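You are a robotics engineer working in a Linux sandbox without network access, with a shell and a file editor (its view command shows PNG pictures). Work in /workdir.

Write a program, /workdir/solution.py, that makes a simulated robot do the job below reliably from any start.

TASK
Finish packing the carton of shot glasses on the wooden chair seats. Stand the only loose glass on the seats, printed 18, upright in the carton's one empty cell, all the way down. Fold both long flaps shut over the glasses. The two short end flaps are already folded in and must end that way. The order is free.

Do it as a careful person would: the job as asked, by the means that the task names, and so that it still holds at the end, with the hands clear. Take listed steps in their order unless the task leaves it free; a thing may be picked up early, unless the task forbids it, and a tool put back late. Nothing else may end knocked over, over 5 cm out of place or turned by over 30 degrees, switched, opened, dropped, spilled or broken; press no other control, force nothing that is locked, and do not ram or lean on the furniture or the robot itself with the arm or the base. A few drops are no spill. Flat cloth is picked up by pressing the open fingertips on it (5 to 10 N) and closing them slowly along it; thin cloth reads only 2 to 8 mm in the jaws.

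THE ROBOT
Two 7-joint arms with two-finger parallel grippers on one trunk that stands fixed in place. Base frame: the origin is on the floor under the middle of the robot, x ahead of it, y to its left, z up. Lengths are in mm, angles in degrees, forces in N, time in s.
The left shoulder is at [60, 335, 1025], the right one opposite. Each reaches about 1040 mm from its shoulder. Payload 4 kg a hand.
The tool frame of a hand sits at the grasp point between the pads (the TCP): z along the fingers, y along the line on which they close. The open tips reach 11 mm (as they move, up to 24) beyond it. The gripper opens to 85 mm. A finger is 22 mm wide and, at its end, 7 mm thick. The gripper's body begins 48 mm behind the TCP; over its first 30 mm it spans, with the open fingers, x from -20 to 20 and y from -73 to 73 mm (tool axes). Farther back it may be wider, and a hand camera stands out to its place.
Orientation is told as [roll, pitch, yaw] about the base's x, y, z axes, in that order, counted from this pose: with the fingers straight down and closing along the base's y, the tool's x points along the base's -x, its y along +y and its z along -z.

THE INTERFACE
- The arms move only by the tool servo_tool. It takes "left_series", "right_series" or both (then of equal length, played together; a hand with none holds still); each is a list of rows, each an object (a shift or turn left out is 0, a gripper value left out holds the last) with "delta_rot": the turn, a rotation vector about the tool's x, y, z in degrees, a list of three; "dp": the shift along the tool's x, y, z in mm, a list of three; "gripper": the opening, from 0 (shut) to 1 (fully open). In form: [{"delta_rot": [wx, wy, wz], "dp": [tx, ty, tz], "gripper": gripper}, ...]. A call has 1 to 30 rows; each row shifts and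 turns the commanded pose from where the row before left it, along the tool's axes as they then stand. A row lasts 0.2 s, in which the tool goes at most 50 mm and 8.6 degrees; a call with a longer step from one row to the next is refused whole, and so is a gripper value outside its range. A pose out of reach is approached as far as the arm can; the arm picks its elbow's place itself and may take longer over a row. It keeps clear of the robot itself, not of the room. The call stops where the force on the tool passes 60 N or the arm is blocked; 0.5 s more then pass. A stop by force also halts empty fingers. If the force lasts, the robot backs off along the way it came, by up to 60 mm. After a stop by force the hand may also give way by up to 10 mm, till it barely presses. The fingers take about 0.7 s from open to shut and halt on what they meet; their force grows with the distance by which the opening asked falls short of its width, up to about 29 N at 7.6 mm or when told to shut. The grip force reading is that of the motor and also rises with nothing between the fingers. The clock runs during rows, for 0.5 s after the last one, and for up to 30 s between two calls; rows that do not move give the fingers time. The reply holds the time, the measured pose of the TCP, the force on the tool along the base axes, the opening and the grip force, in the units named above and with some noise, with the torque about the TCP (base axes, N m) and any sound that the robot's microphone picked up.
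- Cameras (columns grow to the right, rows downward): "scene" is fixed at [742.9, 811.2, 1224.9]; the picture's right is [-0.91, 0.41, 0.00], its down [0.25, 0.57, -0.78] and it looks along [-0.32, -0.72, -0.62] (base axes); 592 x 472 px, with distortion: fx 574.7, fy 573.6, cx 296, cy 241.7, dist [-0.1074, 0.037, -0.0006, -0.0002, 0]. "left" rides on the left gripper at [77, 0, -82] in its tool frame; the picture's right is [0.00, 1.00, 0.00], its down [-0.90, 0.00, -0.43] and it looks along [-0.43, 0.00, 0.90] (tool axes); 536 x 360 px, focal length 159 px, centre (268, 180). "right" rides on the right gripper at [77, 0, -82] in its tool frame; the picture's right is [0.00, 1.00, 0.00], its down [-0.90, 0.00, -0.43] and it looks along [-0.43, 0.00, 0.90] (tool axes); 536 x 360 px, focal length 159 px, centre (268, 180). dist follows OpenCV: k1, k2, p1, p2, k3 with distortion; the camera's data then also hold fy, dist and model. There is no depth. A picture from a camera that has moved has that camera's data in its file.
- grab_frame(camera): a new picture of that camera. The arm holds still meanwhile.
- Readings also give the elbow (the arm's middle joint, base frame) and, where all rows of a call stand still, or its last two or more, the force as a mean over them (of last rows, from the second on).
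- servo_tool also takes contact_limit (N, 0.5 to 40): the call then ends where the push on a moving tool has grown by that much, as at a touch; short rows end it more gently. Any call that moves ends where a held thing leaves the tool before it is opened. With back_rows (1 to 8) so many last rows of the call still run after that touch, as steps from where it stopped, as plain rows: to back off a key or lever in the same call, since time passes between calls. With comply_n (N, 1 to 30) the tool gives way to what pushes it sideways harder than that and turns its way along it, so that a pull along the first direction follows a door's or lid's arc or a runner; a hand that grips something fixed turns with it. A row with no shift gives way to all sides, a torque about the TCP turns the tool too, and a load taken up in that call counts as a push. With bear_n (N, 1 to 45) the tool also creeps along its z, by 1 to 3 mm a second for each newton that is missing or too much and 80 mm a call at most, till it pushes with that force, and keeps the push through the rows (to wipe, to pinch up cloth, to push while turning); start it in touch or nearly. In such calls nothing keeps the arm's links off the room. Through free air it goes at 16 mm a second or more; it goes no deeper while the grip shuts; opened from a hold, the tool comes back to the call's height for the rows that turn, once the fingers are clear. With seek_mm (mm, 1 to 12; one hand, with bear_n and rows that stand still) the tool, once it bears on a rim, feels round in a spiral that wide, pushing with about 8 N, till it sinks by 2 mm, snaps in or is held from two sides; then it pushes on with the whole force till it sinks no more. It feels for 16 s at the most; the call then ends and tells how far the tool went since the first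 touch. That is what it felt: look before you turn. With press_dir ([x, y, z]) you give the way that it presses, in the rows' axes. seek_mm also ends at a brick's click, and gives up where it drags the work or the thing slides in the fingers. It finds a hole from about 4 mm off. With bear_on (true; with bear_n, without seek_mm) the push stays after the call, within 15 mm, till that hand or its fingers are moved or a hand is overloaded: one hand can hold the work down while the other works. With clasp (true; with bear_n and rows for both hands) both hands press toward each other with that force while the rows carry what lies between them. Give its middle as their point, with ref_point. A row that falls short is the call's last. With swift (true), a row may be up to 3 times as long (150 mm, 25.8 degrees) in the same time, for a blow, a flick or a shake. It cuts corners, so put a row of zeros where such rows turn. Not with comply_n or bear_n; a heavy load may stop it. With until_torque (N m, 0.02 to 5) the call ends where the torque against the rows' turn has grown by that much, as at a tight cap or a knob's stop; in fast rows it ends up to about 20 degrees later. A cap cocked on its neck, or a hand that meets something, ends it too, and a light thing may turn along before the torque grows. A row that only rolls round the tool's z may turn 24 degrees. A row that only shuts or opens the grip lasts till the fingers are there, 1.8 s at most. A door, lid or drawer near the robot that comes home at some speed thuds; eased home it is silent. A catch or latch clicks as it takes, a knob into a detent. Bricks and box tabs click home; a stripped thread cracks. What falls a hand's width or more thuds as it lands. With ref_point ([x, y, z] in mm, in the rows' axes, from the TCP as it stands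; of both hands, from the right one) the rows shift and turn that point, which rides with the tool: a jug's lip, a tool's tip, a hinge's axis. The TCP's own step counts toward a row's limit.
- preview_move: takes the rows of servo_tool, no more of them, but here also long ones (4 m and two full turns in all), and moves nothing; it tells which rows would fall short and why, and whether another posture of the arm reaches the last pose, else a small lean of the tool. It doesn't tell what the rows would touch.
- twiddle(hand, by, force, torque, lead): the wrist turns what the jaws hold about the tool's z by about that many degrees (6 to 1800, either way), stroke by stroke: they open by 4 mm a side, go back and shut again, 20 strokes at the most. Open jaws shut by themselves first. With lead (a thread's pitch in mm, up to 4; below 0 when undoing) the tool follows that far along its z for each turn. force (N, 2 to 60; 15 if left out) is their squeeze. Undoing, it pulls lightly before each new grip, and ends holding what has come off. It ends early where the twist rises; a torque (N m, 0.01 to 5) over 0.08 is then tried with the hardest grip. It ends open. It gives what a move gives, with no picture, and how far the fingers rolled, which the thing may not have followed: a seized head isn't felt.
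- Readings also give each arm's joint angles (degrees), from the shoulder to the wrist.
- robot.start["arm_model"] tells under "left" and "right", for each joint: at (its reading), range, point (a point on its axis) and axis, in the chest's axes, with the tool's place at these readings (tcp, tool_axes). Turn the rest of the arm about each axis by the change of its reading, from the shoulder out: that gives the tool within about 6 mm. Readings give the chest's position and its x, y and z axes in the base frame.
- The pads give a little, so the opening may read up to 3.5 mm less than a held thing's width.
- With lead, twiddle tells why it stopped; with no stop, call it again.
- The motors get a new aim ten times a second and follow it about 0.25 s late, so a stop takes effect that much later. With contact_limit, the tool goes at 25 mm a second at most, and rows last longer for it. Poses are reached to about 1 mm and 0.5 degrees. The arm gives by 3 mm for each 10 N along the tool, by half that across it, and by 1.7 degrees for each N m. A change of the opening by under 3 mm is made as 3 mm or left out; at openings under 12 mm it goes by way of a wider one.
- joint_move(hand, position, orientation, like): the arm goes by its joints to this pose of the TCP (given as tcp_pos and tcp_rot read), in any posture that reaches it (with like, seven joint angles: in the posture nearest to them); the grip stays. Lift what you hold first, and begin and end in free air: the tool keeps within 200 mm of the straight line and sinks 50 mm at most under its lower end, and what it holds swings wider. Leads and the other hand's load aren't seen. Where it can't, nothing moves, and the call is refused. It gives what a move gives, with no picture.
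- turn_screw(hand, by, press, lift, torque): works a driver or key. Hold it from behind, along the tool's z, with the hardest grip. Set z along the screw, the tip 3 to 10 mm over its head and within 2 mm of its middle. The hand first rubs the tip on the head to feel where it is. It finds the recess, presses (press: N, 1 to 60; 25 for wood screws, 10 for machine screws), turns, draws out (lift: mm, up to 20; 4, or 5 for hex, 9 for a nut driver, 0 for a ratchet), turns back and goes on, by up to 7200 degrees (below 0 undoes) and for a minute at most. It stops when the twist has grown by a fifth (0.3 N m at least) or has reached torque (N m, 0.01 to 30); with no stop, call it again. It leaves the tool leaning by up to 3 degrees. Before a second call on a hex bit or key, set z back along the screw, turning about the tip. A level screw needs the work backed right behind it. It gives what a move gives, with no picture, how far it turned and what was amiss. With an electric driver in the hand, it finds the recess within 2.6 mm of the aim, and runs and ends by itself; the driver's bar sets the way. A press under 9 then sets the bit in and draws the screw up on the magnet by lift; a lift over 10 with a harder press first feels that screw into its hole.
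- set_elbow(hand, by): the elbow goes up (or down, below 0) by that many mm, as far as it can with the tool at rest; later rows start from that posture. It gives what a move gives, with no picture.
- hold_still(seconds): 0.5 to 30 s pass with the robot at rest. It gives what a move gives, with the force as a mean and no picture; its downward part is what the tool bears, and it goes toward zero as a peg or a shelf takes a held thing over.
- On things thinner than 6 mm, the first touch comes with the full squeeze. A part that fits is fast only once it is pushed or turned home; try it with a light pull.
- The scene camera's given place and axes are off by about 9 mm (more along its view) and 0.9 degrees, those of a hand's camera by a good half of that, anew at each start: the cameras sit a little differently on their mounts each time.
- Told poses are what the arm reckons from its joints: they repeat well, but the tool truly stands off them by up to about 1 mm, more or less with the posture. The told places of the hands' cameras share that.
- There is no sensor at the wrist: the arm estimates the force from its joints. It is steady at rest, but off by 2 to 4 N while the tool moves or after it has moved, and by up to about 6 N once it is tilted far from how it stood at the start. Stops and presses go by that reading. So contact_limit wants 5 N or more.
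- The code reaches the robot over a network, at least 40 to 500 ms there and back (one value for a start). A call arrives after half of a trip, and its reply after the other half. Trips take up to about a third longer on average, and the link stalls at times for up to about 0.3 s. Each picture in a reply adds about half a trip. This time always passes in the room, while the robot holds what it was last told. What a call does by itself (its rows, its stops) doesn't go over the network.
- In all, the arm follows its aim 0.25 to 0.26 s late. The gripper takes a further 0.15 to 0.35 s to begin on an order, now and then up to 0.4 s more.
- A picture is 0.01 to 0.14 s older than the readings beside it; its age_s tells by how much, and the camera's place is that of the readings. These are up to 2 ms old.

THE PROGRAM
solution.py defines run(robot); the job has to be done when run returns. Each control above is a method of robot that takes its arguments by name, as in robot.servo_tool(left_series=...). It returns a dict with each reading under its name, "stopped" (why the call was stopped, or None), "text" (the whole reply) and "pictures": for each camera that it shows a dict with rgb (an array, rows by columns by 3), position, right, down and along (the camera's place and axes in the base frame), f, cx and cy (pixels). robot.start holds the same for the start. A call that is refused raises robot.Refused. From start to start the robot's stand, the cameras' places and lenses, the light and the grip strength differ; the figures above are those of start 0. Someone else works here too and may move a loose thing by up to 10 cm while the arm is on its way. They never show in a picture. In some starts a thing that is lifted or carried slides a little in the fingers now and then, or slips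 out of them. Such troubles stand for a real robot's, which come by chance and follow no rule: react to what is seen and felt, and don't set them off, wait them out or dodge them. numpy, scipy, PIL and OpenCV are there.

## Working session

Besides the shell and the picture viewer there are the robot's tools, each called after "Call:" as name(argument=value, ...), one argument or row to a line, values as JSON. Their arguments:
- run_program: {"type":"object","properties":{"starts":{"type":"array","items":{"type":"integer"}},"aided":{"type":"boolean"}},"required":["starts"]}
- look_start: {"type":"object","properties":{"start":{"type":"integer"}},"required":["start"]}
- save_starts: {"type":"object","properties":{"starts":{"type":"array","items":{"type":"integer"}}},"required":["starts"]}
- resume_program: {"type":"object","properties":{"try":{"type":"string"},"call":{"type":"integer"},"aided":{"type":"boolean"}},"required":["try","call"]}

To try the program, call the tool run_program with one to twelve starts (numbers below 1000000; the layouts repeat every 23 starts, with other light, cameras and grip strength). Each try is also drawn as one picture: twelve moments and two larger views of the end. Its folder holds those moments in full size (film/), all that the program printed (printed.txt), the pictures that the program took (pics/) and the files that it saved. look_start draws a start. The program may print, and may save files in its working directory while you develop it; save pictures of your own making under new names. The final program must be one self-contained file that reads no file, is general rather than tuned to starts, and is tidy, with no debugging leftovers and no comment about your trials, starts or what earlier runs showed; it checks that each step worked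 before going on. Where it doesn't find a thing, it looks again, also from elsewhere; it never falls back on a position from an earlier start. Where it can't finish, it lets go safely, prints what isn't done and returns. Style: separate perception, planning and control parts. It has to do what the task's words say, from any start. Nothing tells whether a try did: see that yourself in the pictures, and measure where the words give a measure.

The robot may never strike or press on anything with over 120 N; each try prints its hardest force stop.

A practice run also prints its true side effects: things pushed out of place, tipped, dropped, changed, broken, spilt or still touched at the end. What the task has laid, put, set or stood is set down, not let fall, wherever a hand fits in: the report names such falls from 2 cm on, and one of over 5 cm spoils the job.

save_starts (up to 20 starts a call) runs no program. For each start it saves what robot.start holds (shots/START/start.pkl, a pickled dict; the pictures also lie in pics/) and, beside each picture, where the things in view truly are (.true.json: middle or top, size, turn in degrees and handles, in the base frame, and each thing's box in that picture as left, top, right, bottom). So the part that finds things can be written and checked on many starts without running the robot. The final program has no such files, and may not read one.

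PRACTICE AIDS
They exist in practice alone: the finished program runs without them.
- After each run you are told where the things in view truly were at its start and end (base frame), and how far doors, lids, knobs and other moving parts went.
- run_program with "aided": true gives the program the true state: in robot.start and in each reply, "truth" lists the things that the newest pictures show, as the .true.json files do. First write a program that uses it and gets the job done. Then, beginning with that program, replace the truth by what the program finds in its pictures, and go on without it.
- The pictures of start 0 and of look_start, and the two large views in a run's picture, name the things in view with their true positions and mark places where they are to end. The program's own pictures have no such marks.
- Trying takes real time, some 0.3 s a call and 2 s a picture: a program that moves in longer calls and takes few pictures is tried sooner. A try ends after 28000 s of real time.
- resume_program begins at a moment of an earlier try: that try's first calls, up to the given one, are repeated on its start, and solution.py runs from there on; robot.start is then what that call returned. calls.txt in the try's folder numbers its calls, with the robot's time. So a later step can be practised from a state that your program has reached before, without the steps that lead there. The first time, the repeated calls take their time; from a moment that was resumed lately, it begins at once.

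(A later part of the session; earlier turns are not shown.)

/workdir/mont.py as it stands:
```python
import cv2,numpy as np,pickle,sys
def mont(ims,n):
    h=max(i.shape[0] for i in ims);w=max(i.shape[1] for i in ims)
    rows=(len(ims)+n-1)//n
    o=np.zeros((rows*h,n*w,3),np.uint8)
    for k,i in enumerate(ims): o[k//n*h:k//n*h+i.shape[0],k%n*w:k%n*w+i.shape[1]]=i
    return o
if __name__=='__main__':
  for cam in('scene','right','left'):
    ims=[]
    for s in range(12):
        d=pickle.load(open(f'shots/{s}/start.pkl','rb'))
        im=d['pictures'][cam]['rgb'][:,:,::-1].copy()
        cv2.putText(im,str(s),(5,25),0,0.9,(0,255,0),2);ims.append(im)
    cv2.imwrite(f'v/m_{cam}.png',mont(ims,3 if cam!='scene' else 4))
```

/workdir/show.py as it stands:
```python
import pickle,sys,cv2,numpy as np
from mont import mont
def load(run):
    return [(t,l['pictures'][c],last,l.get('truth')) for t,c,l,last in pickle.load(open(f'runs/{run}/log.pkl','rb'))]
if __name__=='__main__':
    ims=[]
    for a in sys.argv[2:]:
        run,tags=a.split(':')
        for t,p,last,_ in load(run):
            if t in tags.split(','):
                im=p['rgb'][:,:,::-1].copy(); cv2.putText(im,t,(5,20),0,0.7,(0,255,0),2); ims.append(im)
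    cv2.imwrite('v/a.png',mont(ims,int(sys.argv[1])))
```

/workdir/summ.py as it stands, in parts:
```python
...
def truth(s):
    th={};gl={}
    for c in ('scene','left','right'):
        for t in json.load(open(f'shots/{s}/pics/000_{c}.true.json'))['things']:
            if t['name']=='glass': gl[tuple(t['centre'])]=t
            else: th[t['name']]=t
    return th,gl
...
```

View /workdir/v/a.png

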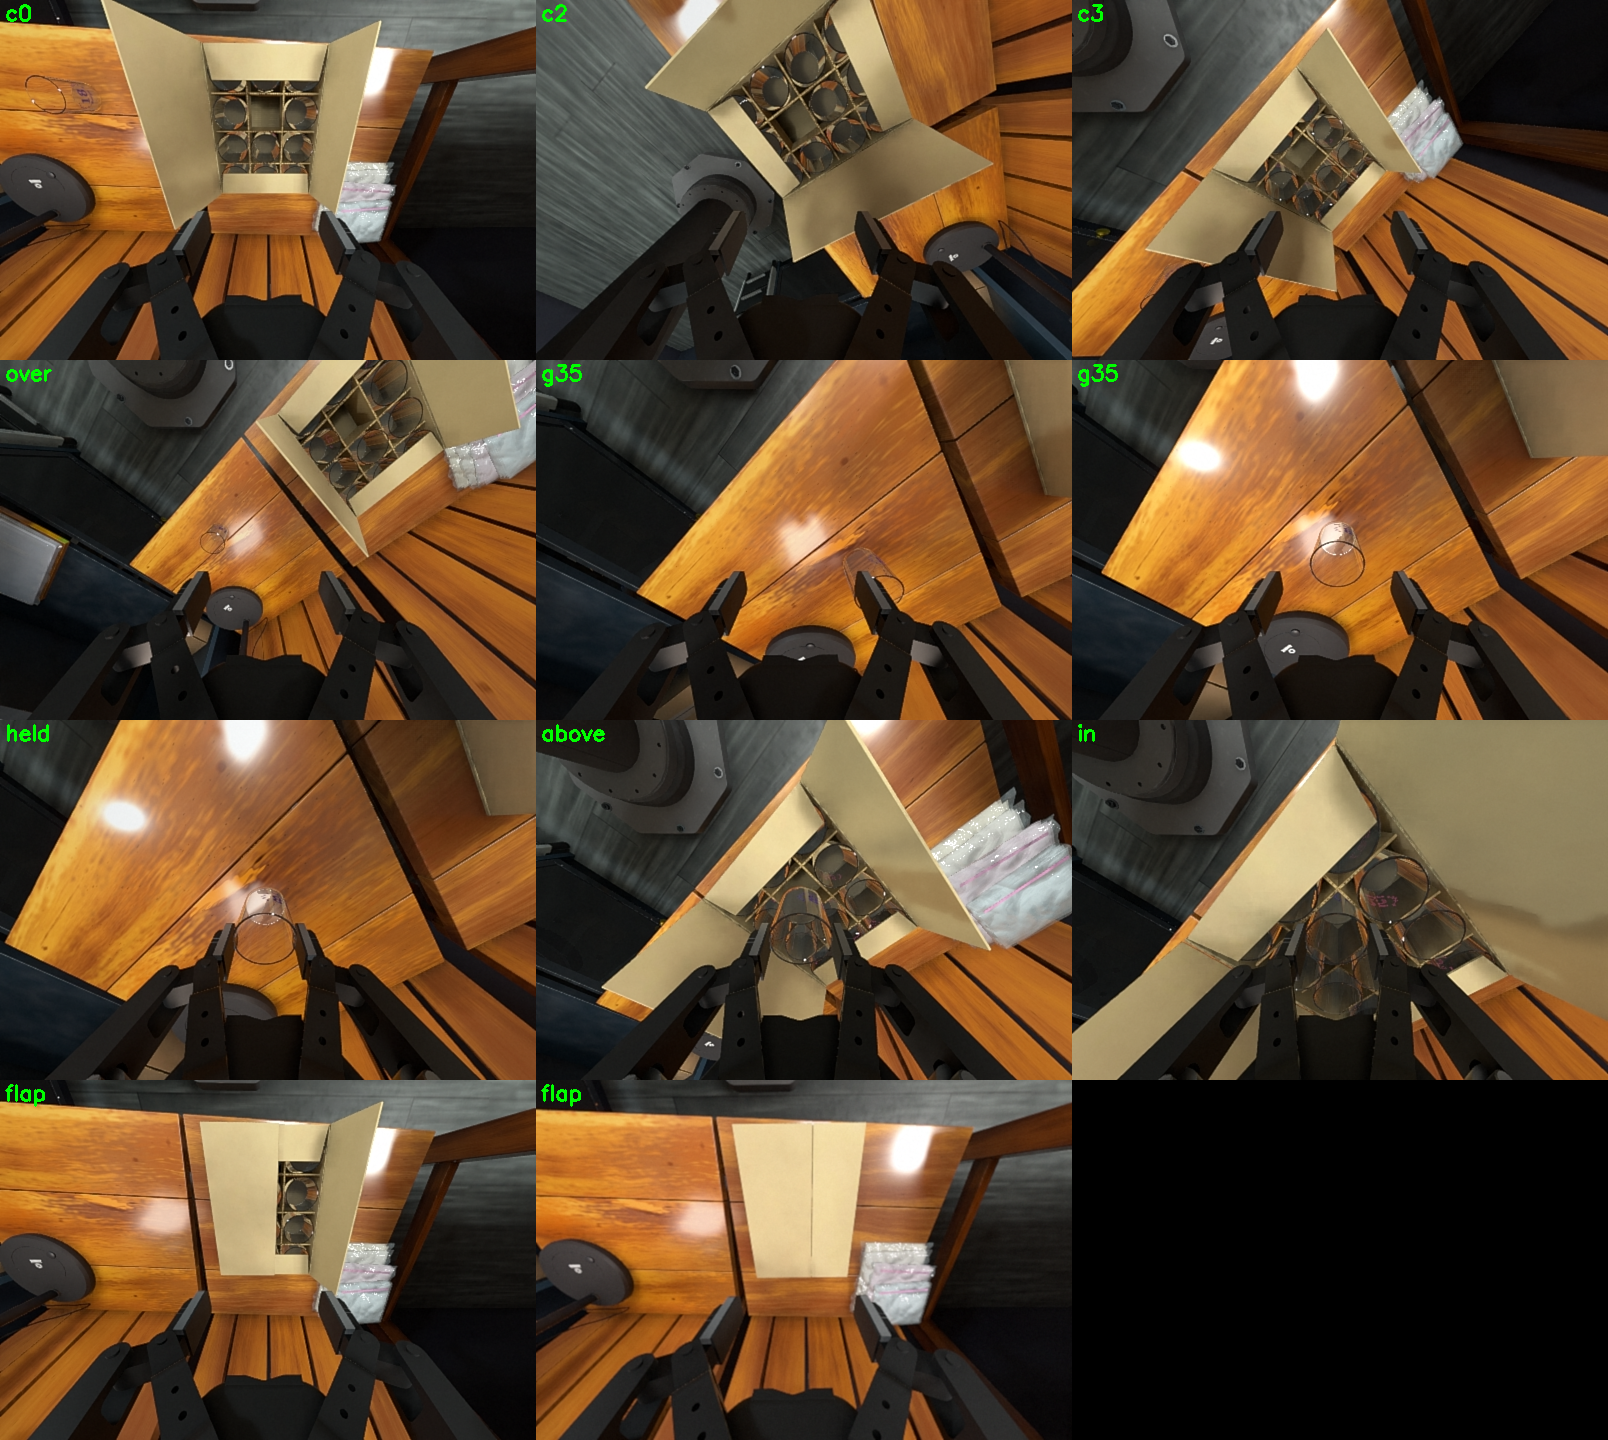

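```bash
cd /workdir; cat > dev/p0_head.py <<'E'
"""Stand the loose shot glass in the carton's empty cell, then fold both long flaps shut.

Lengths are in mm and angles in degrees, in the robot's base frame unless said otherwise.
The parts are: geometry, perception, planning, control, and the job that joins them.
"""
from dataclasses import dataclass, replace

import cv2
import numpy as np
from scipy.optimize import least_squares
from scipy.spatial.transform import Rotation

# Sizes of the product. The carton's frame has its origin in the middle of its open top,
# x along the long flaps' hinges and z up.
GLASS_HEIGHT = 62.0
RIM_RADIUS = 24.7           # to the middle of the glass's wall
HALF_LENGTH, HALF_WIDTH, CARTON_HEIGHT = 112.0, 84.5, 69.0
CELL_PITCH = 55.0
DIVIDER_Z, PACKED_RIM_Z = -10.0, -4.0
END_FLAP_X = 71.0           # free edge of a folded end flap
HINGE_Y, HINGE_Z = 83.5, 1.0
WIDE_FLAP, NARROW_FLAP = 100.0, 66.5
OPEN_CELLS = [(i * CELL_PITCH, j * CELL_PITCH) for i in (-0.5, 0.5) for j in (-1, 0, 1)]

UP = np.array([0.0, 0.0, 1.0])


class JobError(Exception):
    """A step failed and cannot be made good."""


# ======================================================================================
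# Geometry
# ======================================================================================

def tool_axes(roll=0.0, pitch=0.0, yaw=0.0):
    """The tool's axes (as columns) at an orientation given as the robot tells it."""
    turn = Rotation.from_euler("xyz", [roll, pitch, yaw], degrees=True).as_matrix()
    return turn @ np.diag([-1.0, 1.0, -1.0])


def yaw_axes(yaw):
    return Rotation.from_euler("z", yaw, degrees=True).as_matrix()


def at_height(point, z):
    return np.array([point[0], point[1], z])


def apart(a, b):
    """Level distance between two points."""
    return float(np.hypot(a[0] - b[0], a[1] - b[1]))


@dataclass(frozen=True)
class Carton:
    top: np.ndarray
    yaw: float

    def to_base(self, local):
        return self.top + np.asarray(local, float) @ yaw_axes(self.yaw).T

    def to_local(self, point):
        return (np.asarray(point, float) - self.top) @ yaw_axes(self.yaw)

    @property
    def seat_z(self):
        return self.top[2] - CARTON_HEIGHT


@dataclass(frozen=True)
class Flap:
    side: int               # +1 on the carton's left, -1 on its right
    width: float
    angle: float            # 0 is shut, 90 upright

    def point(self, along, radius, angle=None):
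        """A point of the flap in the carton's frame, `radius` away from the hinge."""
        a = np.radians(self.angle if angle is None else angle)
        return np.array([along, self.side * (HINGE_Y - radius * np.cos(a)),
                         HINGE_Z + radius * np.sin(a)])


E
cat > dev/p1_perc.py <<'E'
# ======================================================================================
# Perception
# ======================================================================================

class View:
    """A picture of a hand camera. `mount` corrects the camera's told place: a shift (mm)
    and a rotation vector (degrees), both along the camera's own axes."""

    def __init__(self, picture, mount=None):
        self.picture = picture
        self.rgb = picture["rgb"].astype(np.float32)
        self.shade = np.log(self.rgb @ np.float32([0.3, 0.55, 0.15]) + 12.0)
        self.mount = np.zeros(6) if mount is None else mount

    def camera(self, mount=None):
        """The camera's position and the matrix that takes rays to pixels."""
        mount = self.mount if mount is None else mount
        pic = self.picture
        axes = np.column_stack([pic["right"], pic["down"], pic["along"]])
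        position = pic["position"] + axes @ mount[:3]
        axes = axes @ Rotation.from_rotvec(mount[3:], degrees=True).as_matrix()
        lens = np.array([[pic["f"], 0, pic["cx"] - 0.5], [0, pic["f"], pic["cy"] - 0.5], [0, 0, 1]])
        return position, lens @ axes.T

    def project(self, points, mount=None):
        position, matrix = self.camera(mount)
        rays = (np.asarray(points, float) - position) @ matrix.T
        return rays[..., :2] / np.maximum(rays[..., 2:], 1.0)

    def mm_per_pixel(self, point):
        position, matrix = self.camera()
        return max(float(matrix[2] @ (point - position)), 1.0) / self.picture["f"]

    @staticmethod
    def sample(image, pixels):
        """Values of the image at the pixels; NaN outside of it."""
        grid = np.asarray(pixels, np.float32).reshape(-1, pixels.shape[-2], 2)
        values = cv2.remap(image, grid, None, cv2.INTER_CUBIC,
                           borderMode=cv2.BORDER_CONSTANT, borderValue=(np.nan,) * 3)
        return values.reshape(pixels.shape[:-1] + image.shape[2:])

    def from_above(self, image, centre, yaw, half, pitch):
        """The image laid on the level plane through `centre`, and a function that takes
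        (row, column) of the result to the base frame. Rows run along the turned x."""
        axes = yaw_axes(yaw) * pitch
        count = int(half / pitch)
        corner = centre - count * (axes[:, 0] + axes[:, 1])
        position, matrix = self.camera()
        warp = matrix @ np.column_stack([axes[:, 1], axes[:, 0], corner - position])
        plan = cv2.warpPerspective(image, warp, (2 * count + 1,) * 2,
                                   flags=cv2.INTER_LINEAR | cv2.WARP_INVERSE_MAP,
                                   borderMode=cv2.BORDER_CONSTANT, borderValue=(np.nan,) * 3)
        return plan, lambda row, col: corner + row * axes[:, 0] + col * axes[:, 1]


def measure_lines(view, strokes, sign, reach):
    """Seek thin lines, light (sign +1) or dark (-1), up to `reach` pixels beside short
    strokes, each given as a row of points. Gives, for each stroke, the pixel where its
    middle is seen, the normal there and the line's contrast."""
    pixels = view.project(strokes)
    middle = pixels[:, pixels.shape[1] // 2]
    tangent = pixels[:, -1] - pixels[:, 0]
    normal = tangent[:, ::-1] * [1, -1] / np.maximum(np.linalg.norm(tangent, axis=1), 1e-6)[:, None]
    step = 0.2
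    side = int(round(max(1.6, 2.2 / view.mm_per_pixel(strokes.mean(axis=(0, 1)))) / step))
    offsets = np.arange(-int(reach / step) - side, int(reach / step) + side + 1) * step
    across = pixels[:, :, None] + offsets[:, None] * normal[:, None, None]
    profile = np.nan_to_num(sign * view.sample(view.shade, across).mean(axis=1), nan=9.0)
    before, on, after = profile[:, :-2 * side], profile[:, side:-side], profile[:, 2 * side:]
    contrast = np.where(on < 9.0, on - np.maximum(before, after), -1.0)
    best = np.argmax(np.where(contrast > 0, 2 * on - before - after, contrast), axis=1)
    seen = middle + offsets[side:-side][best][:, None] * normal
    return seen, normal, contrast[np.arange(len(best)), best]


# ---- The carton ----------------------------------------------------------------------

def carton_pattern(pitch):
    """The open top as seen from above: light end flaps and divider over a dark inside."""
    x, y = np.meshgrid(np.arange(-int(108 / pitch), int(108 / pitch) + 1) * pitch,
                       np.arange(-int(66 / pitch), int(66 / pitch) + 1) * pitch, indexing="ij")
    to_wall = np.minimum(np.abs((x + CELL_PITCH / 2) % CELL_PITCH - CELL_PITCH / 2),
                         np.abs(np.abs(y) - CELL_PITCH / 2))
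    inside = 0.8 * np.exp(-(to_wall / 2.5) ** 2)
    return np.where(np.abs(x) > END_FLAP_X, 1.0, inside).astype(np.float32)


def match_carton(view, centre, half, heights, yaws, pitch=2.5):
    """The best match of the carton's top within `half` of `centre`, and its score (to 1)."""
    def fine(image):
        return cv2.GaussianBlur(image, (0, 0), 0.7) - cv2.GaussianBlur(image, (0, 0), 6.0 / pitch)

    pattern = carton_pattern(pitch)
    fine_pattern = fine(pattern)
    grain = np.random.default_rng(0)
    best, best_score = None, -1.0
    for z in heights:
        for yaw in yaws:
            plan, to_base = view.from_above(view.shade, at_height(centre, z), yaw,
                                            half + HALF_LENGTH, pitch)
            unseen = np.isnan(plan)
            plan[unseen] = view.shade.mean() + 0.2 * grain.standard_normal(unseen.sum())
            score = (cv2.matchTemplate(plan, pattern, cv2.TM_CCOEFF_NORMED)
                     + cv2.matchTemplate(fine(plan), fine_pattern, cv2.TM_CCOEFF_NORMED)) / 2
            row, col = np.unravel_index(np.argmax(score), score.shape)
            if score[row, col] > best_score:
                best_score = float(score[row, col])
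                best = Carton(to_base(row + len(pattern) // 2, col + pattern.shape[1] // 2), yaw)
    return best, best_score


def search_carton(view):
    """Seek the carton all around under the camera."""
    camera = view.camera()[0]
    heights = camera[2] - np.geomspace(170, 520, 20)
    rough, _ = match_carton(view, camera + [60, 0, 0], 400, heights, np.arange(-32, 33, 8), 4.0)
    return match_carton(view, rough.top, 40, rough.top[2] + np.arange(-24, 25, 6),
                        rough.yaw + np.arange(-6, 7, 2))


def divider_strokes():
    """Short pieces of the divider's top edges, in the carton's frame."""
    run = np.linspace(-5.0, 5.0, 7)
    strokes = []
    for x in (-CELL_PITCH, 0.0, CELL_PITCH):
        for y in (-66, -55, -44, -11, 0, 11, 44, 55, 66):
            strokes.append([(x, y + r, DIVIDER_Z) for r in run])
    for y in (-CELL_PITCH / 2, CELL_PITCH / 2):
        for x in (-44, -33, -22, -11, 11, 22, 33, 44):
            strokes.append([(x + r, y, DIVIDER_Z) for r in run])
    return np.array(strokes)


def fit_carton(views, guess, calibrate=False):
    """Fit the divider to its edges in the views. With `calibrate`, the camera's mount and
    the carton's height are fitted too, which takes views at several turns of the wrist.
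    Gives the carton, the mount and the share of the edges that agree."""
    strokes = divider_strokes()
    middles = strokes[:, strokes.shape[1] // 2]
    spread = np.array([50, 50, 50, 10, 5, 5, 5, 0.6, 0.6, 0.6])
    free = np.arange(10) if calibrate else np.array([0, 1, 3])
    first = np.r_[guess.top, guess.yaw, views[0].mount]

    def unpack(values):
        state = first.copy()
        state[free] = values
        return Carton(state[:3], float(state[3])), state[4:]

    def misses(values):
        carton, mount = unpack(values)
        return np.concatenate([
            ((view.project(carton.to_base(middles[good]), mount) - seen[good]) * normal[good]).sum(axis=1)
            for view, (seen, normal, good) in zip(views, found)])

    values = first[free]
    cartons = [match_carton(v, guess.top, 15, [guess.top[2]], [guess.yaw], 1.5)[0] for v in views]
    mount = views[0].mount
    for reach in (4.0, 2.5, 1.6):
        found = []
        for view, carton in zip(views, cartons):
            seen, normal, contrast = measure_lines(View(view.picture, mount),
                                                   carton.to_base(strokes), +1, reach)
            found.append((seen, normal, contrast > 0.06))
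        values = least_squares(lambda v: np.r_[misses(v), (v - first[free]) / spread[free]],
                               values, loss="soft_l1", f_scale=0.5).x
        carton, mount = unpack(values)
        cartons = [carton] * len(views)
    return carton, mount, np.sum(np.abs(misses(values)) < 1.0) / (len(strokes) * len(views))


# ---- Glasses -------------------------------------------------------------------------

def rim_strokes(count=36):
    angle = (np.arange(count)[:, None] + np.linspace(-0.5, 0.5, 5)) * 2 * np.pi / count
    return RIM_RADIUS * np.stack([np.cos(angle), np.sin(angle), 0 * angle], axis=-1)


def rim_map(view, centre, half, pitch):
    """For each place around `centre`, how fully a thin dark ring of the rim's size shows
    at that height (0 to 1), and the function that takes the map to the base frame."""
    margin = RIM_RADIUS + 8
    plan, to_base = view.from_above(view.shade, centre, 0.0, half + margin, pitch)
    side = max(2.2, 1.6 * view.mm_per_pixel(centre))
    size = plan.shape[::-1]

    def shifted(angle, radius):
        move = np.float32([[1, 0, radius * np.sin(angle) / pitch], [0, 1, radius * np.cos(angle) / pitch]])
        return cv2.warpAffine(plan, move, size, flags=cv2.INTER_LINEAR | cv2.WARP_INVERSE_MAP,
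                              borderMode=cv2.BORDER_CONSTANT, borderValue=np.nan)

    angles = np.linspace(0, 2 * np.pi, 36, endpoint=False)
    score = np.zeros_like(plan)
    for angle in angles:
        beside = np.minimum(shifted(angle, RIM_RADIUS - side), shifted(angle, RIM_RADIUS + side))
        score += np.clip(np.nan_to_num(beside - shifted(angle, RIM_RADIUS)) / 0.12, 0, 1)
    return score / len(angles), to_base


def fit_rim(views, guess, spread):
    """Fit the middle of a level rim, `spread` telling how far it may lie from the guess
    along each axis. Gives it and the share of the rim that agrees."""
    strokes = rim_strokes()
    middles = strokes[:, strokes.shape[1] // 2]

    def misses(centre):
        return np.concatenate([
            ((view.project(centre + middles[good]) - seen[good]) * normal[good]).sum(axis=1)
            for view, (seen, normal, good) in zip(views, found)])

    centre = guess
    for reach in (3.0, 2.0, 1.4):
        found = []
        for view in views:
            seen, normal, contrast = measure_lines(view, centre + strokes, -1, reach)
            found.append((seen, normal, contrast > 0.05))
        centre = least_squares(lambda c: np.r_[misses(c), 0.3 * (c - guess) / spread],
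                               centre, loss="cauchy", f_scale=0.5).x
    return centre, np.sum(np.abs(misses(centre)) < 0.7) / (len(strokes) * len(views))


E
cat > dev/t1.py <<'E'
import sys,time; sys.path.insert(0,'/workdir')
exec(open('dev/p0_head.py').read()+open('dev/p1_perc.py').read())
import pickle
from show import load
from summ import truth
np.set_printoptions(precision=1,suppress=True,linewidth=200)
def trueC(s):
    th,_=truth(s%23); return np.r_[th['carton b wide flap']['pivot'][0],th['carton b wide flap']['pivot'][1]+84,451.]
if __name__=='__main__':
  for s in range(0,23):
    d=pickle.load(open(f'shots/{s}/start.pkl','rb'));o=[]
    t=time.time()
    for c in('right','left'):
        k,sc=search_carton(View(d['pictures'][c])); o.append(f'{k.top-trueC(s)} {k.yaw} {sc:.2f}')
    print(s,*o,round(time.time()-t,1))
E
python3 dev/t1.py
```

```text
0 [ 3.7  2.5 -2.7] 0 0.81 [  0.4   0.4 -13. ] 0 0.73 2.0
1 [-2.4  2.8 -5.5] 0 0.80 [3.7 7.5 1.1] 0 0.80 1.9
2 [ -2.5  -3.9 -12.1] -2 0.73 [-3.3 -7.4 -8.6] 0 0.72 2.6
3 [ -1.   -3.6 -15.8] 0 0.79 [  2.6   0.3 -14.7] 0 0.78 2.1
4 [ -2.9  -6.3 -13.4] 0 0.83 [ 11.7   2.4 -15.7] 0 0.80 2.1
5 [  7.1  -6.  -18.5] 0 0.80 [ 9.5 -5.4 -8.1] 2 0.75 2.0
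6 [ 0.6 -0.8 -8.2] 0 0.82 [ 6.1 -8.3 -5.7] 0 0.76 2.2
7 [-1.1 -2.8 -3.6] 0 0.83 [-1.5 -8.1  2.1] 0 0.70 2.8
8 [  2.3   1.4 -13.2] 0 0.80 [ 0.6  0.  -4.6] 0 0.76 2.8
9 [-1.1 -5.8 -2.5] 0 0.78 [ -3.4   8.1 -13.6] 0 0.77 2.1
10 [-0.2 -7.6  1.4] 0 0.84 [ 8.1 -0.5 -6.1] 0 0.79 2.2
11 [  1.2  -3.2 -22.3] 0 0.75 [ 3.5 -0.1 -2.9] 0 0.75 2.9
12 [-4.6 -5.6 -2. ] 0 0.81 [  2.   -2.9 -12.1] 0 0.78 2.3
13 [  7.9  -4.4 -10.2] 0 0.79 [-5.6  1.3  8.8] 0 0.77 1.9
14 [-0.3 -6.5 14. ] 0 0.83 [  6.6  -1.8 -12.1] 0 0.78 1.8
15 [ 1.  22.5  6.4] 0 0.67 [  5.2  -8.1 -20.7] 0 0.75 1.8
16 [ 2.2 -1.1  1.1] 0 0.74 [  2.6   0.1 -14.9] 0 0.80 2.1
17 [  4.6   1.7 -21.9] 0 0.80 [  5.7  -1.  -29.7] 0 0.80 2.7
18 [  1.8  -8.1 -13.6] 0 0.78 [ 14.5  -0.5 -18.9] 0 0.79 3.4
19 [-0.5  0.1 -8.6] 0 0.77 [  1.8   4.5 -13.8] 0 0.76 3.4
20 [ 3.8 -1.2 -4.1] 0 0.77 [  7.8  -2.8 -20.5] 0 0.77 3.3
21 [ -3.7   4.8 -15.8] 0 0.79 [  4.    1.7 -12.1] 0 0.72 3.6
22 [-1.1 -4.  -6.6] 0 0.76 [  6.4  -0.1 -14.2] 0 0.74 3.6
```

```bash
cd /workdir; cat > dev/t2.py <<'E'
exec(open('dev/t1.py').read().split("if __name__")[0])
import itertools
subsets=['012345','0125','035','045','0345','01345','0235']
res={k:[] for k in subsets}
for s in (0,1,3,4,5,6,7,8):
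    L=load(f'006_start{s}'); P={t:p for t,p,_,_ in L}; TR={t:tr for t,_,_,tr in L}; LA={t:l for t,_,l,_ in L}
    k0,sc=search_carton(View(P['c0']))
    for sub in subsets:
        k,m,q=fit_carton([View(P['c'+i]) for i in sub],k0,True)
        G=[np.array(t['centre'])+[0,0,31.] for t in TR['g35'] if t['name']=='glass' and t['centre'][1]<-60][0]
        v=View(P['g35'],m)
        sc_,tb=rim_map(v,at_height(G,k.seat_z+62),30,1.0); g0=tb(*np.unravel_index(sc_.argmax(),sc_.shape))
        g,qg=fit_rim([v],g0,np.array([20,20,20.]))
        v=View(P['held'],m); h,qh=fit_rim([v],g,np.array([20,20,20.]))
        la=LA['held']; hl=tool_axes(*la['right_tcp_rot']).T@(h-la['right_tcp_pos'])
        res[sub].append(np.r_[k.top-trueC(s),k.yaw,g-G,hl])
        if sub==subsets[0]: print(s,round(sc,2),k.top-trueC(s),round(k.yaw,2),'m',m,round(q,2),'glass',g-G,round(sc_.max(),2),round(qg,2),'held',hl,round(qh,2))
for sub in subsets:
    r=np.array(res[sub]);print(sub,r.mean(0),r.std(0))
E
python3 dev/t2.py
```

```text
0 0.77 [-0.2  0.5  0.3] 0.14 m [-3.   2.5  5.9  0.6  0.3 -0.9] 0.74 glass [ 0.4 -0.2 -1.1] 0.81 0.94 held [ 0.4  0.1 10.3] 0.67
1 0.74 [ 0.8 -0.5  0.5] 0.29 m [ 0.6  1.   9.7 -0.2  0.3 -0.7] 0.83 glass [ 1.8 -1.  -0.7] 0.94 1.0 held [-1.9  0.2  9.9] 0.61
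3 0.72 [0.2 0.3 0.1] -0.43 m [ 0.1  2.8 -5.1 -0.2  0.4  0.5] 0.81 glass [ 1.3 -0.8 -2. ] 0.9 0.97 held [-1.1 -0.2 11.6] 0.75
4 0.7 [ 0.4 -0.2 -0.3] -0.11 m [ 0.7  7.4 -7.5  0.3  0.   0.3] 0.88 glass [ 1.  -1.1 -2.2] 0.93 1.0 held [-1.2 -0.1 12.3] 0.86
5 0.73 [-0.3 -0.1 -0.8] -0.13 m [ 1.  -0.8 -6.6  0.3  0.7  0. ] 0.88 glass [ 1.2 -1.  -1.9] 0.99 1.0 held [-1.8 -0.1 12.4] 0.78
6 0.72 [-0.4 -0.3  0.3] 0.11 m [-2.8 -2.5  4.  -0.   0.5  0.4] 0.8 glass [-0.2 -0.8 -1.1] 0.94 1.0 held [ 0.1 -0.6 10.5] 0.64
7 0.69 [-0.3  0.9  0.8] 0.32 m [ 0.3  1.3  3.7 -0.   0.4 -0.4] 0.84 glass [-0.1  0.2 -0.4] 1.0 1.0 held [-0.6  0.3  9.9] 0.69
8 0.74 [0.5 0.2 0.1] 0.14 m [ 0.8  1.6  1.2  0.   0.3 -0.4] 0.81 glass [ 0.2 -0.7 -1.4] 0.86 0.97 held [-0.7 -0.7  9.7] 0.67
012345 [ 0.1  0.1  0.1  0.   0.7 -0.7 -1.4 -0.8 -0.1 10.8] [0.4 0.4 0.5 0.2 0.7 0.4 0.6 0.8 0.4 1. ]
0125 [ 0.1  0.1  0.3 -0.1  0.8 -0.5 -1.2 -0.7  0.2 10.7] [0.4 0.4 6.4 0.2 0.8 0.5 6.7 0.8 0.5 7. ]
035 [-0.   0.2 -0.7 -0.1  0.5 -0.2 -2.2 -0.3  0.1 11.7] [0.5 0.8 0.5 0.3 0.9 0.8 0.8 1.4 0.5 1.1]
045 [-0.1  0.1  0.4  0.   0.3 -0.4 -1.1 -0.3 -0.2 10.5] [0.4 0.8 0.6 0.2 0.8 0.8 0.7 1.3 0.4 1.1]
0345 [-0.3  0.2  0.1  0.   0.2 -0.4 -1.4 -0.3 -0.3 10.9] [0.5 0.7 0.4 0.2 0.7 0.6 0.6 1.1 0.3 1. ]
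01345 [-0.1 -0.   0.   0.   0.5 -0.8 -1.4 -0.8 -0.3 10.9] [0.5 0.7 0.4 0.2 0.8 0.6 0.6 1.2 0.3 1. ]
0235 [ 0.1  0.1 -0.9 -0.1  0.7 -0.4 -2.4 -0.6  0.2 11.8] [0.4 0.4 0.5 0.3 0.7 0.4 0.7 0.7 0.4 1.1]
```

```bash
cd /workdir; cat > dev/p2_perc.py <<'E'
def on_wood(view, rim):
    """The share of what shows in and around a rim that looks like the varnished seat."""
    ring = rim_strokes()[:, 2]
    colour = view.sample(view.rgb, view.project(rim + np.array([0.6 * ring, 1.3 * ring])))
    red, _, blue = np.moveaxis(np.nan_to_num(colour), -1, 0)
    return float(np.mean(((red > 1.7 * blue) & (red > 70)) | (red > 200)))


def find_loose_glass(view, carton, around, half):
    """The middle of the rim of a glass standing on the seat, or None."""
    centre = at_height(around, carton.seat_z + GLASS_HEIGHT)
    pitch = float(np.clip(0.7 * view.mm_per_pixel(centre), 0.8, 1.3))
    score, to_base = rim_map(view, centre, half, pitch)
    for _ in range(15):
        row, col = np.unravel_index(np.argmax(score), score.shape)
        if score[row, col] < 0.42:
            break
        cv2.circle(score, (int(col), int(row)), int(20 / pitch), 0.0, -1)
        guess = to_base(row, col)
        x, y, _ = np.abs(carton.to_local(guess))
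        if (x < HALF_LENGTH + 15 and y < HALF_WIDTH + 15) or on_wood(view, guess) < 0.45:
            continue
        rim, share = fit_rim([view], guess, np.array([10.0, 10.0, 0.3]))
        if share > 0.5:
            return rim
    return None


def find_held_rim(view, expected, axes):
    """The middle of the held glass's rim, which may have slid along the pads, or None."""
    strokes = rim_strokes()
    best, best_score = None, 0.0
    for slide_z in np.arange(-27.0, 10.0, 1.5):
        for slide_x in np.arange(-9.0, 10.0, 1.0):
            centre = expected + axes @ [slide_x, 0.0, slide_z]
            score = np.clip(measure_lines(view, centre + strokes, -1, 0.5)[2] / 0.15, 0, 1).mean()
            if score > best_score:
                best, best_score = centre, score
    if best_score < 0.35:
        return None
    rim, share = fit_rim([view], best, np.full(3, 3.0))
    return rim if share > 0.4 else None


def cell_fill(views, carton):
    """For each cell that the end flaps leave open, how fully a glass's rim shows in it."""
    def fill(cell):
        centre = carton.to_base([*cell, PACKED_RIM_Z - 1])
        return np.mean([rim_map(view, centre, 2.0, 0.8)[0].max() for view in views])

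    return np.array([fill(cell) for cell in OPEN_CELLS])


# ---- Flaps ---------------------------------------------------------------------------

def flap_outline(flap):
    """Points on a flap's three free edges, and the same moved 2.5 mm into the flap."""
    def outline(inset):
        half, width = HALF_LENGTH - 1 - inset, flap.width - inset
        long_edge = [flap.point(x, width) for x in np.linspace(-100, 100, 20)]
        ends = [flap.point(end, r) for end in (-half, half)
                for r in np.linspace(0.3, 0.92, 10) * flap.width]
        return np.array(long_edge + ends)

    return outline(0.0), outline(2.5)


def outline_score(views, carton, flap):
    """How fully the colour changes across the flap's outline in the views (0 to 1)."""
    edge, inner = (carton.to_base(points) for points in flap_outline(flap))
    scores = []
    for view in views:
        on = view.project(edge)
        inward = view.project(inner) - on
        inward *= 1.5 / np.maximum(np.linalg.norm(inward, axis=1), 1e-6)[:, None]
        a, b = np.log(np.maximum(view.sample(view.rgb, np.array([on + inward, on - inward])), 0) + 20)
        scores.append(np.clip(np.nan_to_num(np.abs(a - b).max(axis=1)) / 0.4, 0, 1).mean())
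    return float(np.mean(scores))


def fit_flap(views, carton, side, width):
    """The flap at the angle that fits the views best, and its score."""
    flaps = [Flap(side, width, float(angle)) for angle in np.arange(0, 171, 1.5)]
    scores = [outline_score(views, carton, flap) for flap in flaps]
    return flaps[int(np.argmax(scores))], max(scores)


def find_flaps(views, carton):
    """Both long flaps, by side; the wide one may be on either."""
    options = [{side: fit_flap(views, carton, side, WIDE_FLAP if side == wide else NARROW_FLAP)
                for side in (-1, 1)} for wide in (-1, 1)]
    best = max(options, key=lambda fits: sum(score for _, score in fits.values()))
    return {side: flap for side, (flap, _) in best.items()}


E
cat > dev/t3.py <<'E'
exec(open('dev/t1.py').read().split("if __name__")[0]+open('dev/p2_perc.py').read())
np.set_printoptions(precision=2)
for s in (0,1,3,4,5,6,7,8):
    L=load(f'006_start{s}'); P={t:p for t,p,_,_ in L}; TR={t:tr for t,_,_,tr in L}; LA={t:l for t,_,l,_ in L}
    k0,sc=search_carton(View(P['c0']))
    k,m,q=fit_carton([View(P['c'+i]) for i in '01345'],k0,True)
    V={t:View(p,m) for t,p in P.items()}
    t0=time.time()
    cv=[V['c'+i] for i in '01345']
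    print(s,'fill',cell_fill(cv,k),[(f.width,f.angle) for f in find_flaps(cv,k).values()],[round(fit_flap(cv,k,sd,w)[1],2) for sd in(-1,1) for w in (WIDE_FLAP,NARROW_FLAP)])
    o=[]
    for t,p,la,tr in L:
        if t in('c0','over','g150','g70','g35','lost') and 'dist' not in p:
            G=[np.array(x['centre'])+[0,0,31.] for x in tr if x['name']=='glass' and x['centre'][1]<-60 and x['centre'][2]<500]
            g=find_loose_glass(View(p,m),k,k.to_base([0,-250,0]),300)
            o.append(f"{t}:{None if g is None else np.round(np.linalg.norm((g-G[0])[:2]),1) if G else g}")
    print('   ',*o);o=[]
    for t in('held','lifted','carried','above'):
        if t not in P: continue
        la=LA[t];A=tool_axes(*la['right_tcp_rot']);p=np.array(la['right_tcp_pos'])
        g=find_held_rim(V[t],p+A@[0,0,11],A)
        G=min([np.array(x['centre'])+[0,0,31.] for x in TR[t] if x['name']=='glass'],key=lambda c:np.linalg.norm(c-p))
        o.append(f"{t}:{None if g is None else np.round(A.T@(g-G),1)}")
    print('   ',*o)
    if 'placed' in P:
        o=[]
        for t in('carried','above','placed'):
            kk,sc=match_carton(V[t],k.top,120,[k.top[2]],[k.yaw]); k2,_,q=fit_carton([V[t]],kk); o.append(f'{t} {sc:.2f} {np.round(k2.top-trueC(s),1)[:2]} {q:.2f}')
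        g,q=fit_rim([V['placed']],k.to_base([-27.5,0,-5]),np.array([3,3,3.]))
        print('   ',*o,cell_fill([V['placed']],k),np.round(k.to_local(g),1),round(q,2))
        fv=[View(p,m if i==0 else None) for i,(t,p,_,_) in enumerate([x for x in L if x[0]=='flap'])]
        print('   ',[[(f.angle,round(q,2)) for f,q in (fit_flap([v],k,-1,WIDE_FLAP),fit_flap([v],k,1,NARROW_FLAP))] for v in fv],round(time.time()-t0,1))
E
python3 dev/t3.py; sed -n 2,9p runs/006_start5/long.txt | cut -c1-130
```

```text
0 fill [0.3  0.2  0.42 0.21 0.33 0.34] [(100.0, 109.5), (66.5, 0.0)] [0.66, 0.64, 0.64, 0.64]
    c0:2.3 over:None g150:None g70:0.7 g35:0.4
    held:[1.5 0.4 0.2] lifted:[  7.7  -0.2 -12.1] carried:[ 0.3  0.2 -0.1] above:[ 0.5 -0.   0.5]
    carried 0.65 [-0.6  0.7] 0.65 above 0.48 [-1.1  0.5] 0.47 placed 0.65 [-0.4  1.2] 0.74 [0.25 0.3  0.42 0.16 0.27 0.34] [-28.2   0.9   6.5] 0.36
    [[(6.0, 0.84), (0.0, 0.87)], [(4.5, 0.7), (4.5, 0.77)]] 3.4
1 fill [0.46 0.23 0.56 0.41 0.45 0.47] [(100.0, 111.0), (66.5, 1.5)] [0.71, 0.65, 0.65, 0.64]
    c0:3.4 over:1.7 g150:2.8 g70:3.0 g35:3.1 lost:2.7
    held:[-3.1 -0.1  0.6] lifted:None carried:None
3 fill [0.55 0.28 0.65 0.47 0.54 0.57] [(100.0, 111.0), (66.5, 0.0)] [0.83, 0.7, 0.67, 0.65]
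    c0:3.6 over:2.4 g150:0.7 g70:0.4 g35:0.8
    held:[-0.5 -0.7  1.4] lifted:[-0.2 -0.2  1.5] carried:[ 0.6 -0.2  1.7] above:[0.  0.5 1.5]
    carried 0.59 [-1.3  0.4] 0.58 above 0.48 [-1.   0.1] 0.63 placed 0.59 [-0.6  0.1] 0.77 [0.67 0.41 0.48 0.39 0.68 0.7 ] [-27.4  -2.3  -6.9] 0.81
    [[(4.5, 0.83), (1.5, 0.86)], [(3.0, 0.75), (0.0, 0.79)]] 2.8
4 fill [0.61 0.28 0.68 0.57 0.6  0.61] [(100.0, 111.0), (66.5, 0.0)] [0.82, 0.69, 0.68, 0.67]
    c0:3.0 over:1.0 g150:0.7 g70:1.1 g35:0.9 g35:1.3
    held:[-0.4 -0.1  1.5] lifted:[-1.1  0.5  2. ] carried:[-1.8 -0.6  2.1] above:[-1.4  0.1  1.8]
    carried 0.58 [ 0.2 -0.1] 0.72 above 0.50 [-0.2 -0. ] 0.65 placed 0.59 [0.2 0.2] 0.86 [0.65 0.51 0.59 0.46 0.66 0.74] [-25.9  -0.3  -7.8] 0.89
    [[(4.5, 0.85), (1.5, 0.87)], [(79.5, 0.47), (73.5, 0.34)]] 3.2
5 fill [0.49 0.24 0.57 0.47 0.51 0.5 ] [(100.0, 111.0), (66.5, 3.0)] [0.78, 0.69, 0.65, 0.64]
    c0:2.0 over:1.4 g150:0.7 g70:0.8 g35:1.6 g35:1.2
    held:[-0.6 -0.4  1.8] lifted:[-0.8  0.3  1.8] carried:[-0.5  0.1  1.9] above:[-0.5  0.6  1.7]
    carried 0.61 [-0.7  0.3] 0.65 above 0.52 [-0.6  0. ] 0.58 placed 0.63 [-0.4  0.2] 0.84 [0.57 0.42 0.51 0.42 0.66 0.63] [-27.5  -1.   -5.8] 0.72
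    [[(6.0, 0.82), (109.5, 0.84)], [(82.5, 0.52), (69.0, 0.38)]] 3.1
6 fill [0.43 0.24 0.58 0.37 0.48 0.52] [(100.0, 111.0), (66.5, 0.0)] [0.75, 0.66, 0.65, 0.63]
    c0:3.2 over:0.4 g150:1.2 g70:1.1 g35:0.9
    held:[-0.6 -0.1  0.4] lifted:[-1.1 -0.1  0.4] carried:[-0.3 -1.   0.2] above:[-1.1 -0.5 -0.2]
    carried 0.63 [ 0.2 -0.4] 0.72 above 0.52 [-0.4 -0.8] 0.63 placed 0.63 [-0.5 -0.3] 0.88 [0.54 0.4  0.42 0.27 0.45 0.6 ] [-27.5  -0.6  -8.4] 0.67
    [[(1.5, 0.86), (1.5, 0.86)], [(16.5, 0.54), (7.5, 0.52)]] 3.0
7 fill [0.56 0.27 0.68 0.52 0.56 0.6 ] [(100.0, 111.0), (66.5, 0.0)] [0.76, 0.67, 0.68, 0.63]
    c0:2.4 over:0.5 g150:0.4 g70:0.3 g35:0.4
    held:[ 0.3  0.3 -0.2] lifted:[-1.   0.3 -0. ] carried:[0.  0.  0.6] above:[-0.3  0.   0. ]
    carried 0.60 [0.2 0.4] 0.63 above 0.52 [-0.4  0.7] 0.65 placed 0.61 [-0.5  0.7] 0.81 [0.68 0.55 0.54 0.48 0.67 0.79] [-26.6  -1.6  -7.3] 0.86
    [[(1.5, 0.87), (109.5, 0.88)], [(81.0, 0.56), (22.5, 0.73)]] 3.0
8 fill [0.48 0.24 0.6  0.43 0.52 0.53] [(100.0, 111.0), (66.5, 0.0)] [0.71, 0.68, 0.66, 0.64]
    c0:3.1 over:1.0 g150:2.0 g70:0.7 g35:0.4
    held:[ 0.1 -0.6  0.6] lifted:[ 0.1 -0.2  0.9] carried:[-0.7  0.2  0.6] above:[-0.  -0.5  0.9]
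    carried 0.62 [0.8 0.5] 0.70 above 0.51 [-0.4 -0.2] 0.53 placed 0.61 [0.8 0.5] 0.77 [0.52 0.44 0.51 0.33 0.58 0.63] [-27.4  -1.   -6.5] 0.75
    [[(6.0, 0.85), (0.0, 0.86)], [(10.5, 0.6), (15.0, 0.77)]] 3.5
[580. 120. 622.] -> 4.4 [580.9, 120.0, 622.5] [0.1, 0.0, -0.1] F [-1.4, 0.0, 0.0] o 85.3 0.0  [] {'wid': 112.0, 'nar': 112.0}
[560.  70. 592.] -> 7.9 [560.0, 71.3, 591.4] [-0.1, 0.0, -59.8] F [0.3, -0.6, 1.0] o 85.3 0.0  [] {'wid': 112.0, 'nar': 112.0}
[490.  70. 592.] -> 10.9 [489.5, 70.7, 592.0] [0.0, 0.3, -125.0] F [-1.3, -0.5, 0.8] o 85.3 0.1  [] {'wid': 112.0, 'nar': 112.0}
[510. 110. 602.] -> 14.5 [510.1, 110.2, 601.8] [21.8, -0.1, -44.7] F [1.6, 0.0, 2.3] o 85.3 0.0  [] {'wid': 112.0, 'nar': 112.0}
[550.  50. 602.] -> 17.6 [547.0, 51.9, 601.7] [-19.8, 0.2, -45.1] F [-1.2, -0.2, 1.4] o 85.3 0.1  [] {'wid': 112.0, 'nar': 112.0}
[550.  95. 577.] -> 20.0 [548.4, 96.6, 578.1] [1.3, 0.0, -45.2] F [-0.2, -0.8, 0.2] o 85.3 0.1  [] {'wid': 112.0, 'nar': 112.0}
[520. -80. 652.] -> 22.4 [517.8, -80.2, 650.0] [1.2, -0.2, -45.1] F [0.4, 0.2, -0.4] o 85.3 0.1  [] {'wid': 112.0, 'nar': 112.0}
[ 490. -200.  594.] -> 25.2 [490.2, -199.2, 591.0] [0.8, 0.1, -45.1] F [-0.6, 0.5, 0.1] o 85.3 0.0  [] {'wid': 112.0, 'nar': 112.0
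```

```bash
cd /workdir; cat > dev/t4.py <<'E'
exec(open('dev/t1.py').read().split("if __name__")[0]+open('dev/p2_perc.py').read())
from mont import mont
ims=[]
for s in (0,6):
    L=load(f'006_start{s}'); P={t:p for t,p,_,_ in L}
    k0,sc=search_carton(View(P['c0']))
    k,m,q=fit_carton([View(P['c'+i]) for i in '01345'],k0,True)
    for t in('c0','c5','placed'):
        v=View(P[t],m); im,_=v.from_above(v.rgb,k.to_base([0,0,-5]),k.yaw,90,0.65); ims.append(np.nan_to_num(im)[:,:,::-1].astype(np.uint8))
    ims.append(cv2.resize(P['over']['rgb'][130:240,160:270,::-1],(277,277),interpolation=cv2.INTER_CUBIC))
cv2.imwrite('v/a.png',mont(ims,4))
E
python3 dev/t4.py
```

```text
(no output)
```

View /workdir/v/a.png

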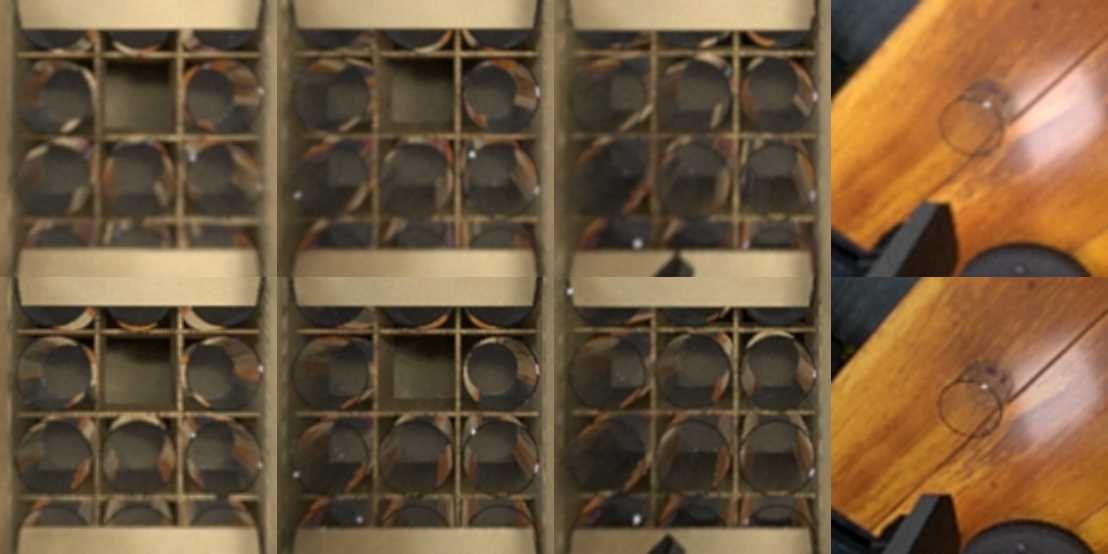

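```bash
cd /workdir; cat > dev/cache.py <<'E'
exec(open('dev/t1.py').read().split("if __name__")[0]+open('dev/p2_perc.py').read())
D={}
for s in (0,1,3,4,5,6,7,8):
    L=load(f'006_start{s}'); P={t:p for t,p,_,_ in L}
    k0,sc=search_carton(View(P['c0']))
    k,m,q=fit_carton([View(P['c'+i]) for i in '012345'],k0,True)
    D[s]=(k.top,k.yaw,m)
pickle.dump(D,open('dev/cal.pkl','wb'))
E
python3 dev/cache.py; cat > dev/t5.py <<'E'
exec(open('dev/t1.py').read().split("if __name__")[0]+open('dev/p2_perc.py').read())
np.set_printoptions(precision=2)
D=pickle.load(open('dev/cal.pkl','rb'))
def chroma(v,k,cell,h=19):
    g=np.linspace(-h,h,15); pts=np.stack([*np.meshgrid(g+cell[0],g+cell[1]),np.full((15,15),-8.)],-1)
    c=v.sample(cv2.GaussianBlur(v.rgb,(0,0),1.0),v.project(k.to_base(pts))).reshape(-1,3)
    t=c.sum(1)+20
    return (c[:,0]-c[:,1])/t,(c[:,1]-c[:,2])/t
data=[]
for s,(top,yaw,m) in D.items():
    L=load(f'006_start{s}');k=Carton(top,yaw);V={t:View(p,m) for t,p,_,_ in L if 'dist' not in p}
    for tags in (['c0','c1','c5'],['placed']):
      if tags[0] in V:
        f=np.array([[[ (np.percentile(a,97)-np.percentile(a,10))*100, (b-a).mean()*100] for a,b in [chroma(V[t],k,c) for c in OPEN_CELLS]] for t in tags]).mean(0)
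        print(s,tags[0],np.round(f[:,0],1),np.round(f[:,1],1))
    for t,p,la,tr in L:
        if t in('over','g150','g70','lost') and 'dist' not in p:
            G=[np.array(x['centre'])+[0,0,31.] for x in tr if x['name']=='glass' and x['centre'][1]<-60 and x['centre'][2]<500][0]
            data.append((s,t,View(p,m),k,G))
src=open('dev/p1_perc.py').read()
for chan in ([.3,.55,.15],[.7,.3,0]):
 for side in (1.6,2.2):
  for cap in (0.04,0.07,0.12):
    ns=dict(globals()); exec(src.replace('max(2.2, 1.6 * view',f'max(2.2, {side} * view').replace('/ 0.12',f'/ {cap}'),ns)
    r=[]
    for s,t,v,k,G in data:
        if t=='g70' : continue
        v.shade=np.log(v.rgb@np.float32(chan)+12)
        sc,tb=ns['rim_map'](v,G-[0,0,1],200,1.2)
        n=len(sc)//2; tr=sc[n-5:n+6,n-5:n+6].max(); cv2.circle(sc,(n,n),17,0,-1); fa=0
        for i in range(30):
            rc=np.unravel_index(sc.argmax(),sc.shape); g=tb(*rc); x,y,_=np.abs(k.to_local(g)); fa=sc[rc]
            if not((x<127 and y<100) or on_wood(v,g)<0.45): break
            cv2.circle(sc,(int(rc[1]),int(rc[0])),17,0,-1)
        r.append((tr,fa))
    r=np.array(r);print(chan,side,cap,'true min',np.sort(r[:,0])[:3],'false max',np.sort(r[:,1])[-3:],'gap',(r[:,0]-r[:,1]).min().round(2))
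E
python3 dev/t5.py
```

```text
0 c0 [ 9.6  7.8 13.1  7.8  8.1  7.3] [1.2 3.9 0.4 1.5 1.  1.3]
0 placed [ 9.5  6.9 11.1 11.2  6.9  7.2] [1.6 1.5 0.5 0.8 0.9 1.5]
1 c0 [12.3  8.2 13.1 13.2 12.9 11.7] [2.4 4.9 1.8 2.2 2.1 2.1]
3 c0 [11.8  8.2 13.9 12.4 12.  11.3] [1.3 3.5 0.7 1.3 1.  1.1]
3 placed [10.8 11.9 12.1 13.9 11.8  9.9] [1.3 1.3 0.8 0.4 0.7 0.8]
4 c0 [ 9.9  9.1  6.8 12.7  9.6 11.5] [1.1 3.5 0.9 0.6 0.7 0.4]
4 placed [11.8  8.5  7.6 14.4 13.3 12.4] [ 1.1  1.3  0.6 -0.1 -0.1 -0.1]
5 c0 [12.5  7.8 15.  12.2 12.6 12.1] [3.1 5.6 2.4 3.2 2.9 2.9]
5 placed [12.1 12.6 13.  13.8 12.6 11.3] [3.1 3.3 2.3 2.4 2.5 2.6]
6 c0 [ 7.6  7.9  9.5 11.2  9.4 10.1] [2.1 4.4 1.8 2.  1.9 1.8]
6 placed [ 8.7  9.6  7.3 12.1 10.1  9.6] [2.3 2.1 1.8 1.5 1.6 1.8]
7 c0 [ 9.9  8.6  7.3 11.2  8.5  9.9] [3.2 5.5 2.9 2.7 2.8 2.7]
7 placed [11.2  7.3  9.2 13.7 12.6 10.9] [3.  3.5 2.2 2.2 1.8 2.1]
8 c0 [14.2  8.2 14.7 13.7 13.4 12.8] [1.9 4.7 1.2 2.  1.7 1.8]
8 placed [13.1 13.6 13.6 14.7 13.8 11.8] [2.  2.3 1.4 1.1 1.2 1.5]
[0.3, 0.55, 0.15] 1.6 0.04 true min [0.69 0.69 0.78] false max [0.41 0.42 0.45] gap 0.32
[0.3, 0.55, 0.15] 1.6 0.07 true min [0.59 0.61 0.71] false max [0.35 0.36 0.37] gap 0.23
[0.3, 0.55, 0.15] 1.6 0.12 true min [0.38 0.45 0.6 ] false max [0.31 0.32 0.33] gap 0.06
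[0.3, 0.55, 0.15] 2.2 0.04 true min [0.77 0.82 0.84] false max [0.5  0.51 0.52] gap 0.36
[0.3, 0.55, 0.15] 2.2 0.07 true min [0.72 0.73 0.78] false max [0.44 0.45 0.46] gap 0.28
[0.3, 0.55, 0.15] 2.2 0.12 true min [0.55 0.65 0.66] false max [0.39 0.39 0.42] gap 0.13
[0.7, 0.3, 0] 1.6 0.04 true min [0.64 0.65 0.71] false max [0.4  0.4  0.41] gap 0.28
[0.7, 0.3, 0] 1.6 0.07 true min [0.51 0.55 0.65] false max [0.36 0.36 0.36] gap 0.14
[0.7, 0.3, 0] 1.6 0.12 true min [0.33 0.43 0.55] false max [0.3  0.3  0.35] gap -0.02
[0.7, 0.3, 0] 2.2 0.04 true min [0.76 0.79 0.83] false max [0.48 0.48 0.48] gap 0.35
[0.7, 0.3, 0] 2.2 0.07 true min [0.69 0.7  0.77] false max [0.43 0.43 0.44] gap 0.25
[0.7, 0.3, 0] 2.2 0.12 true min [0.48 0.62 0.63] false max [0.39 0.41 0.42] gap 0.07
```

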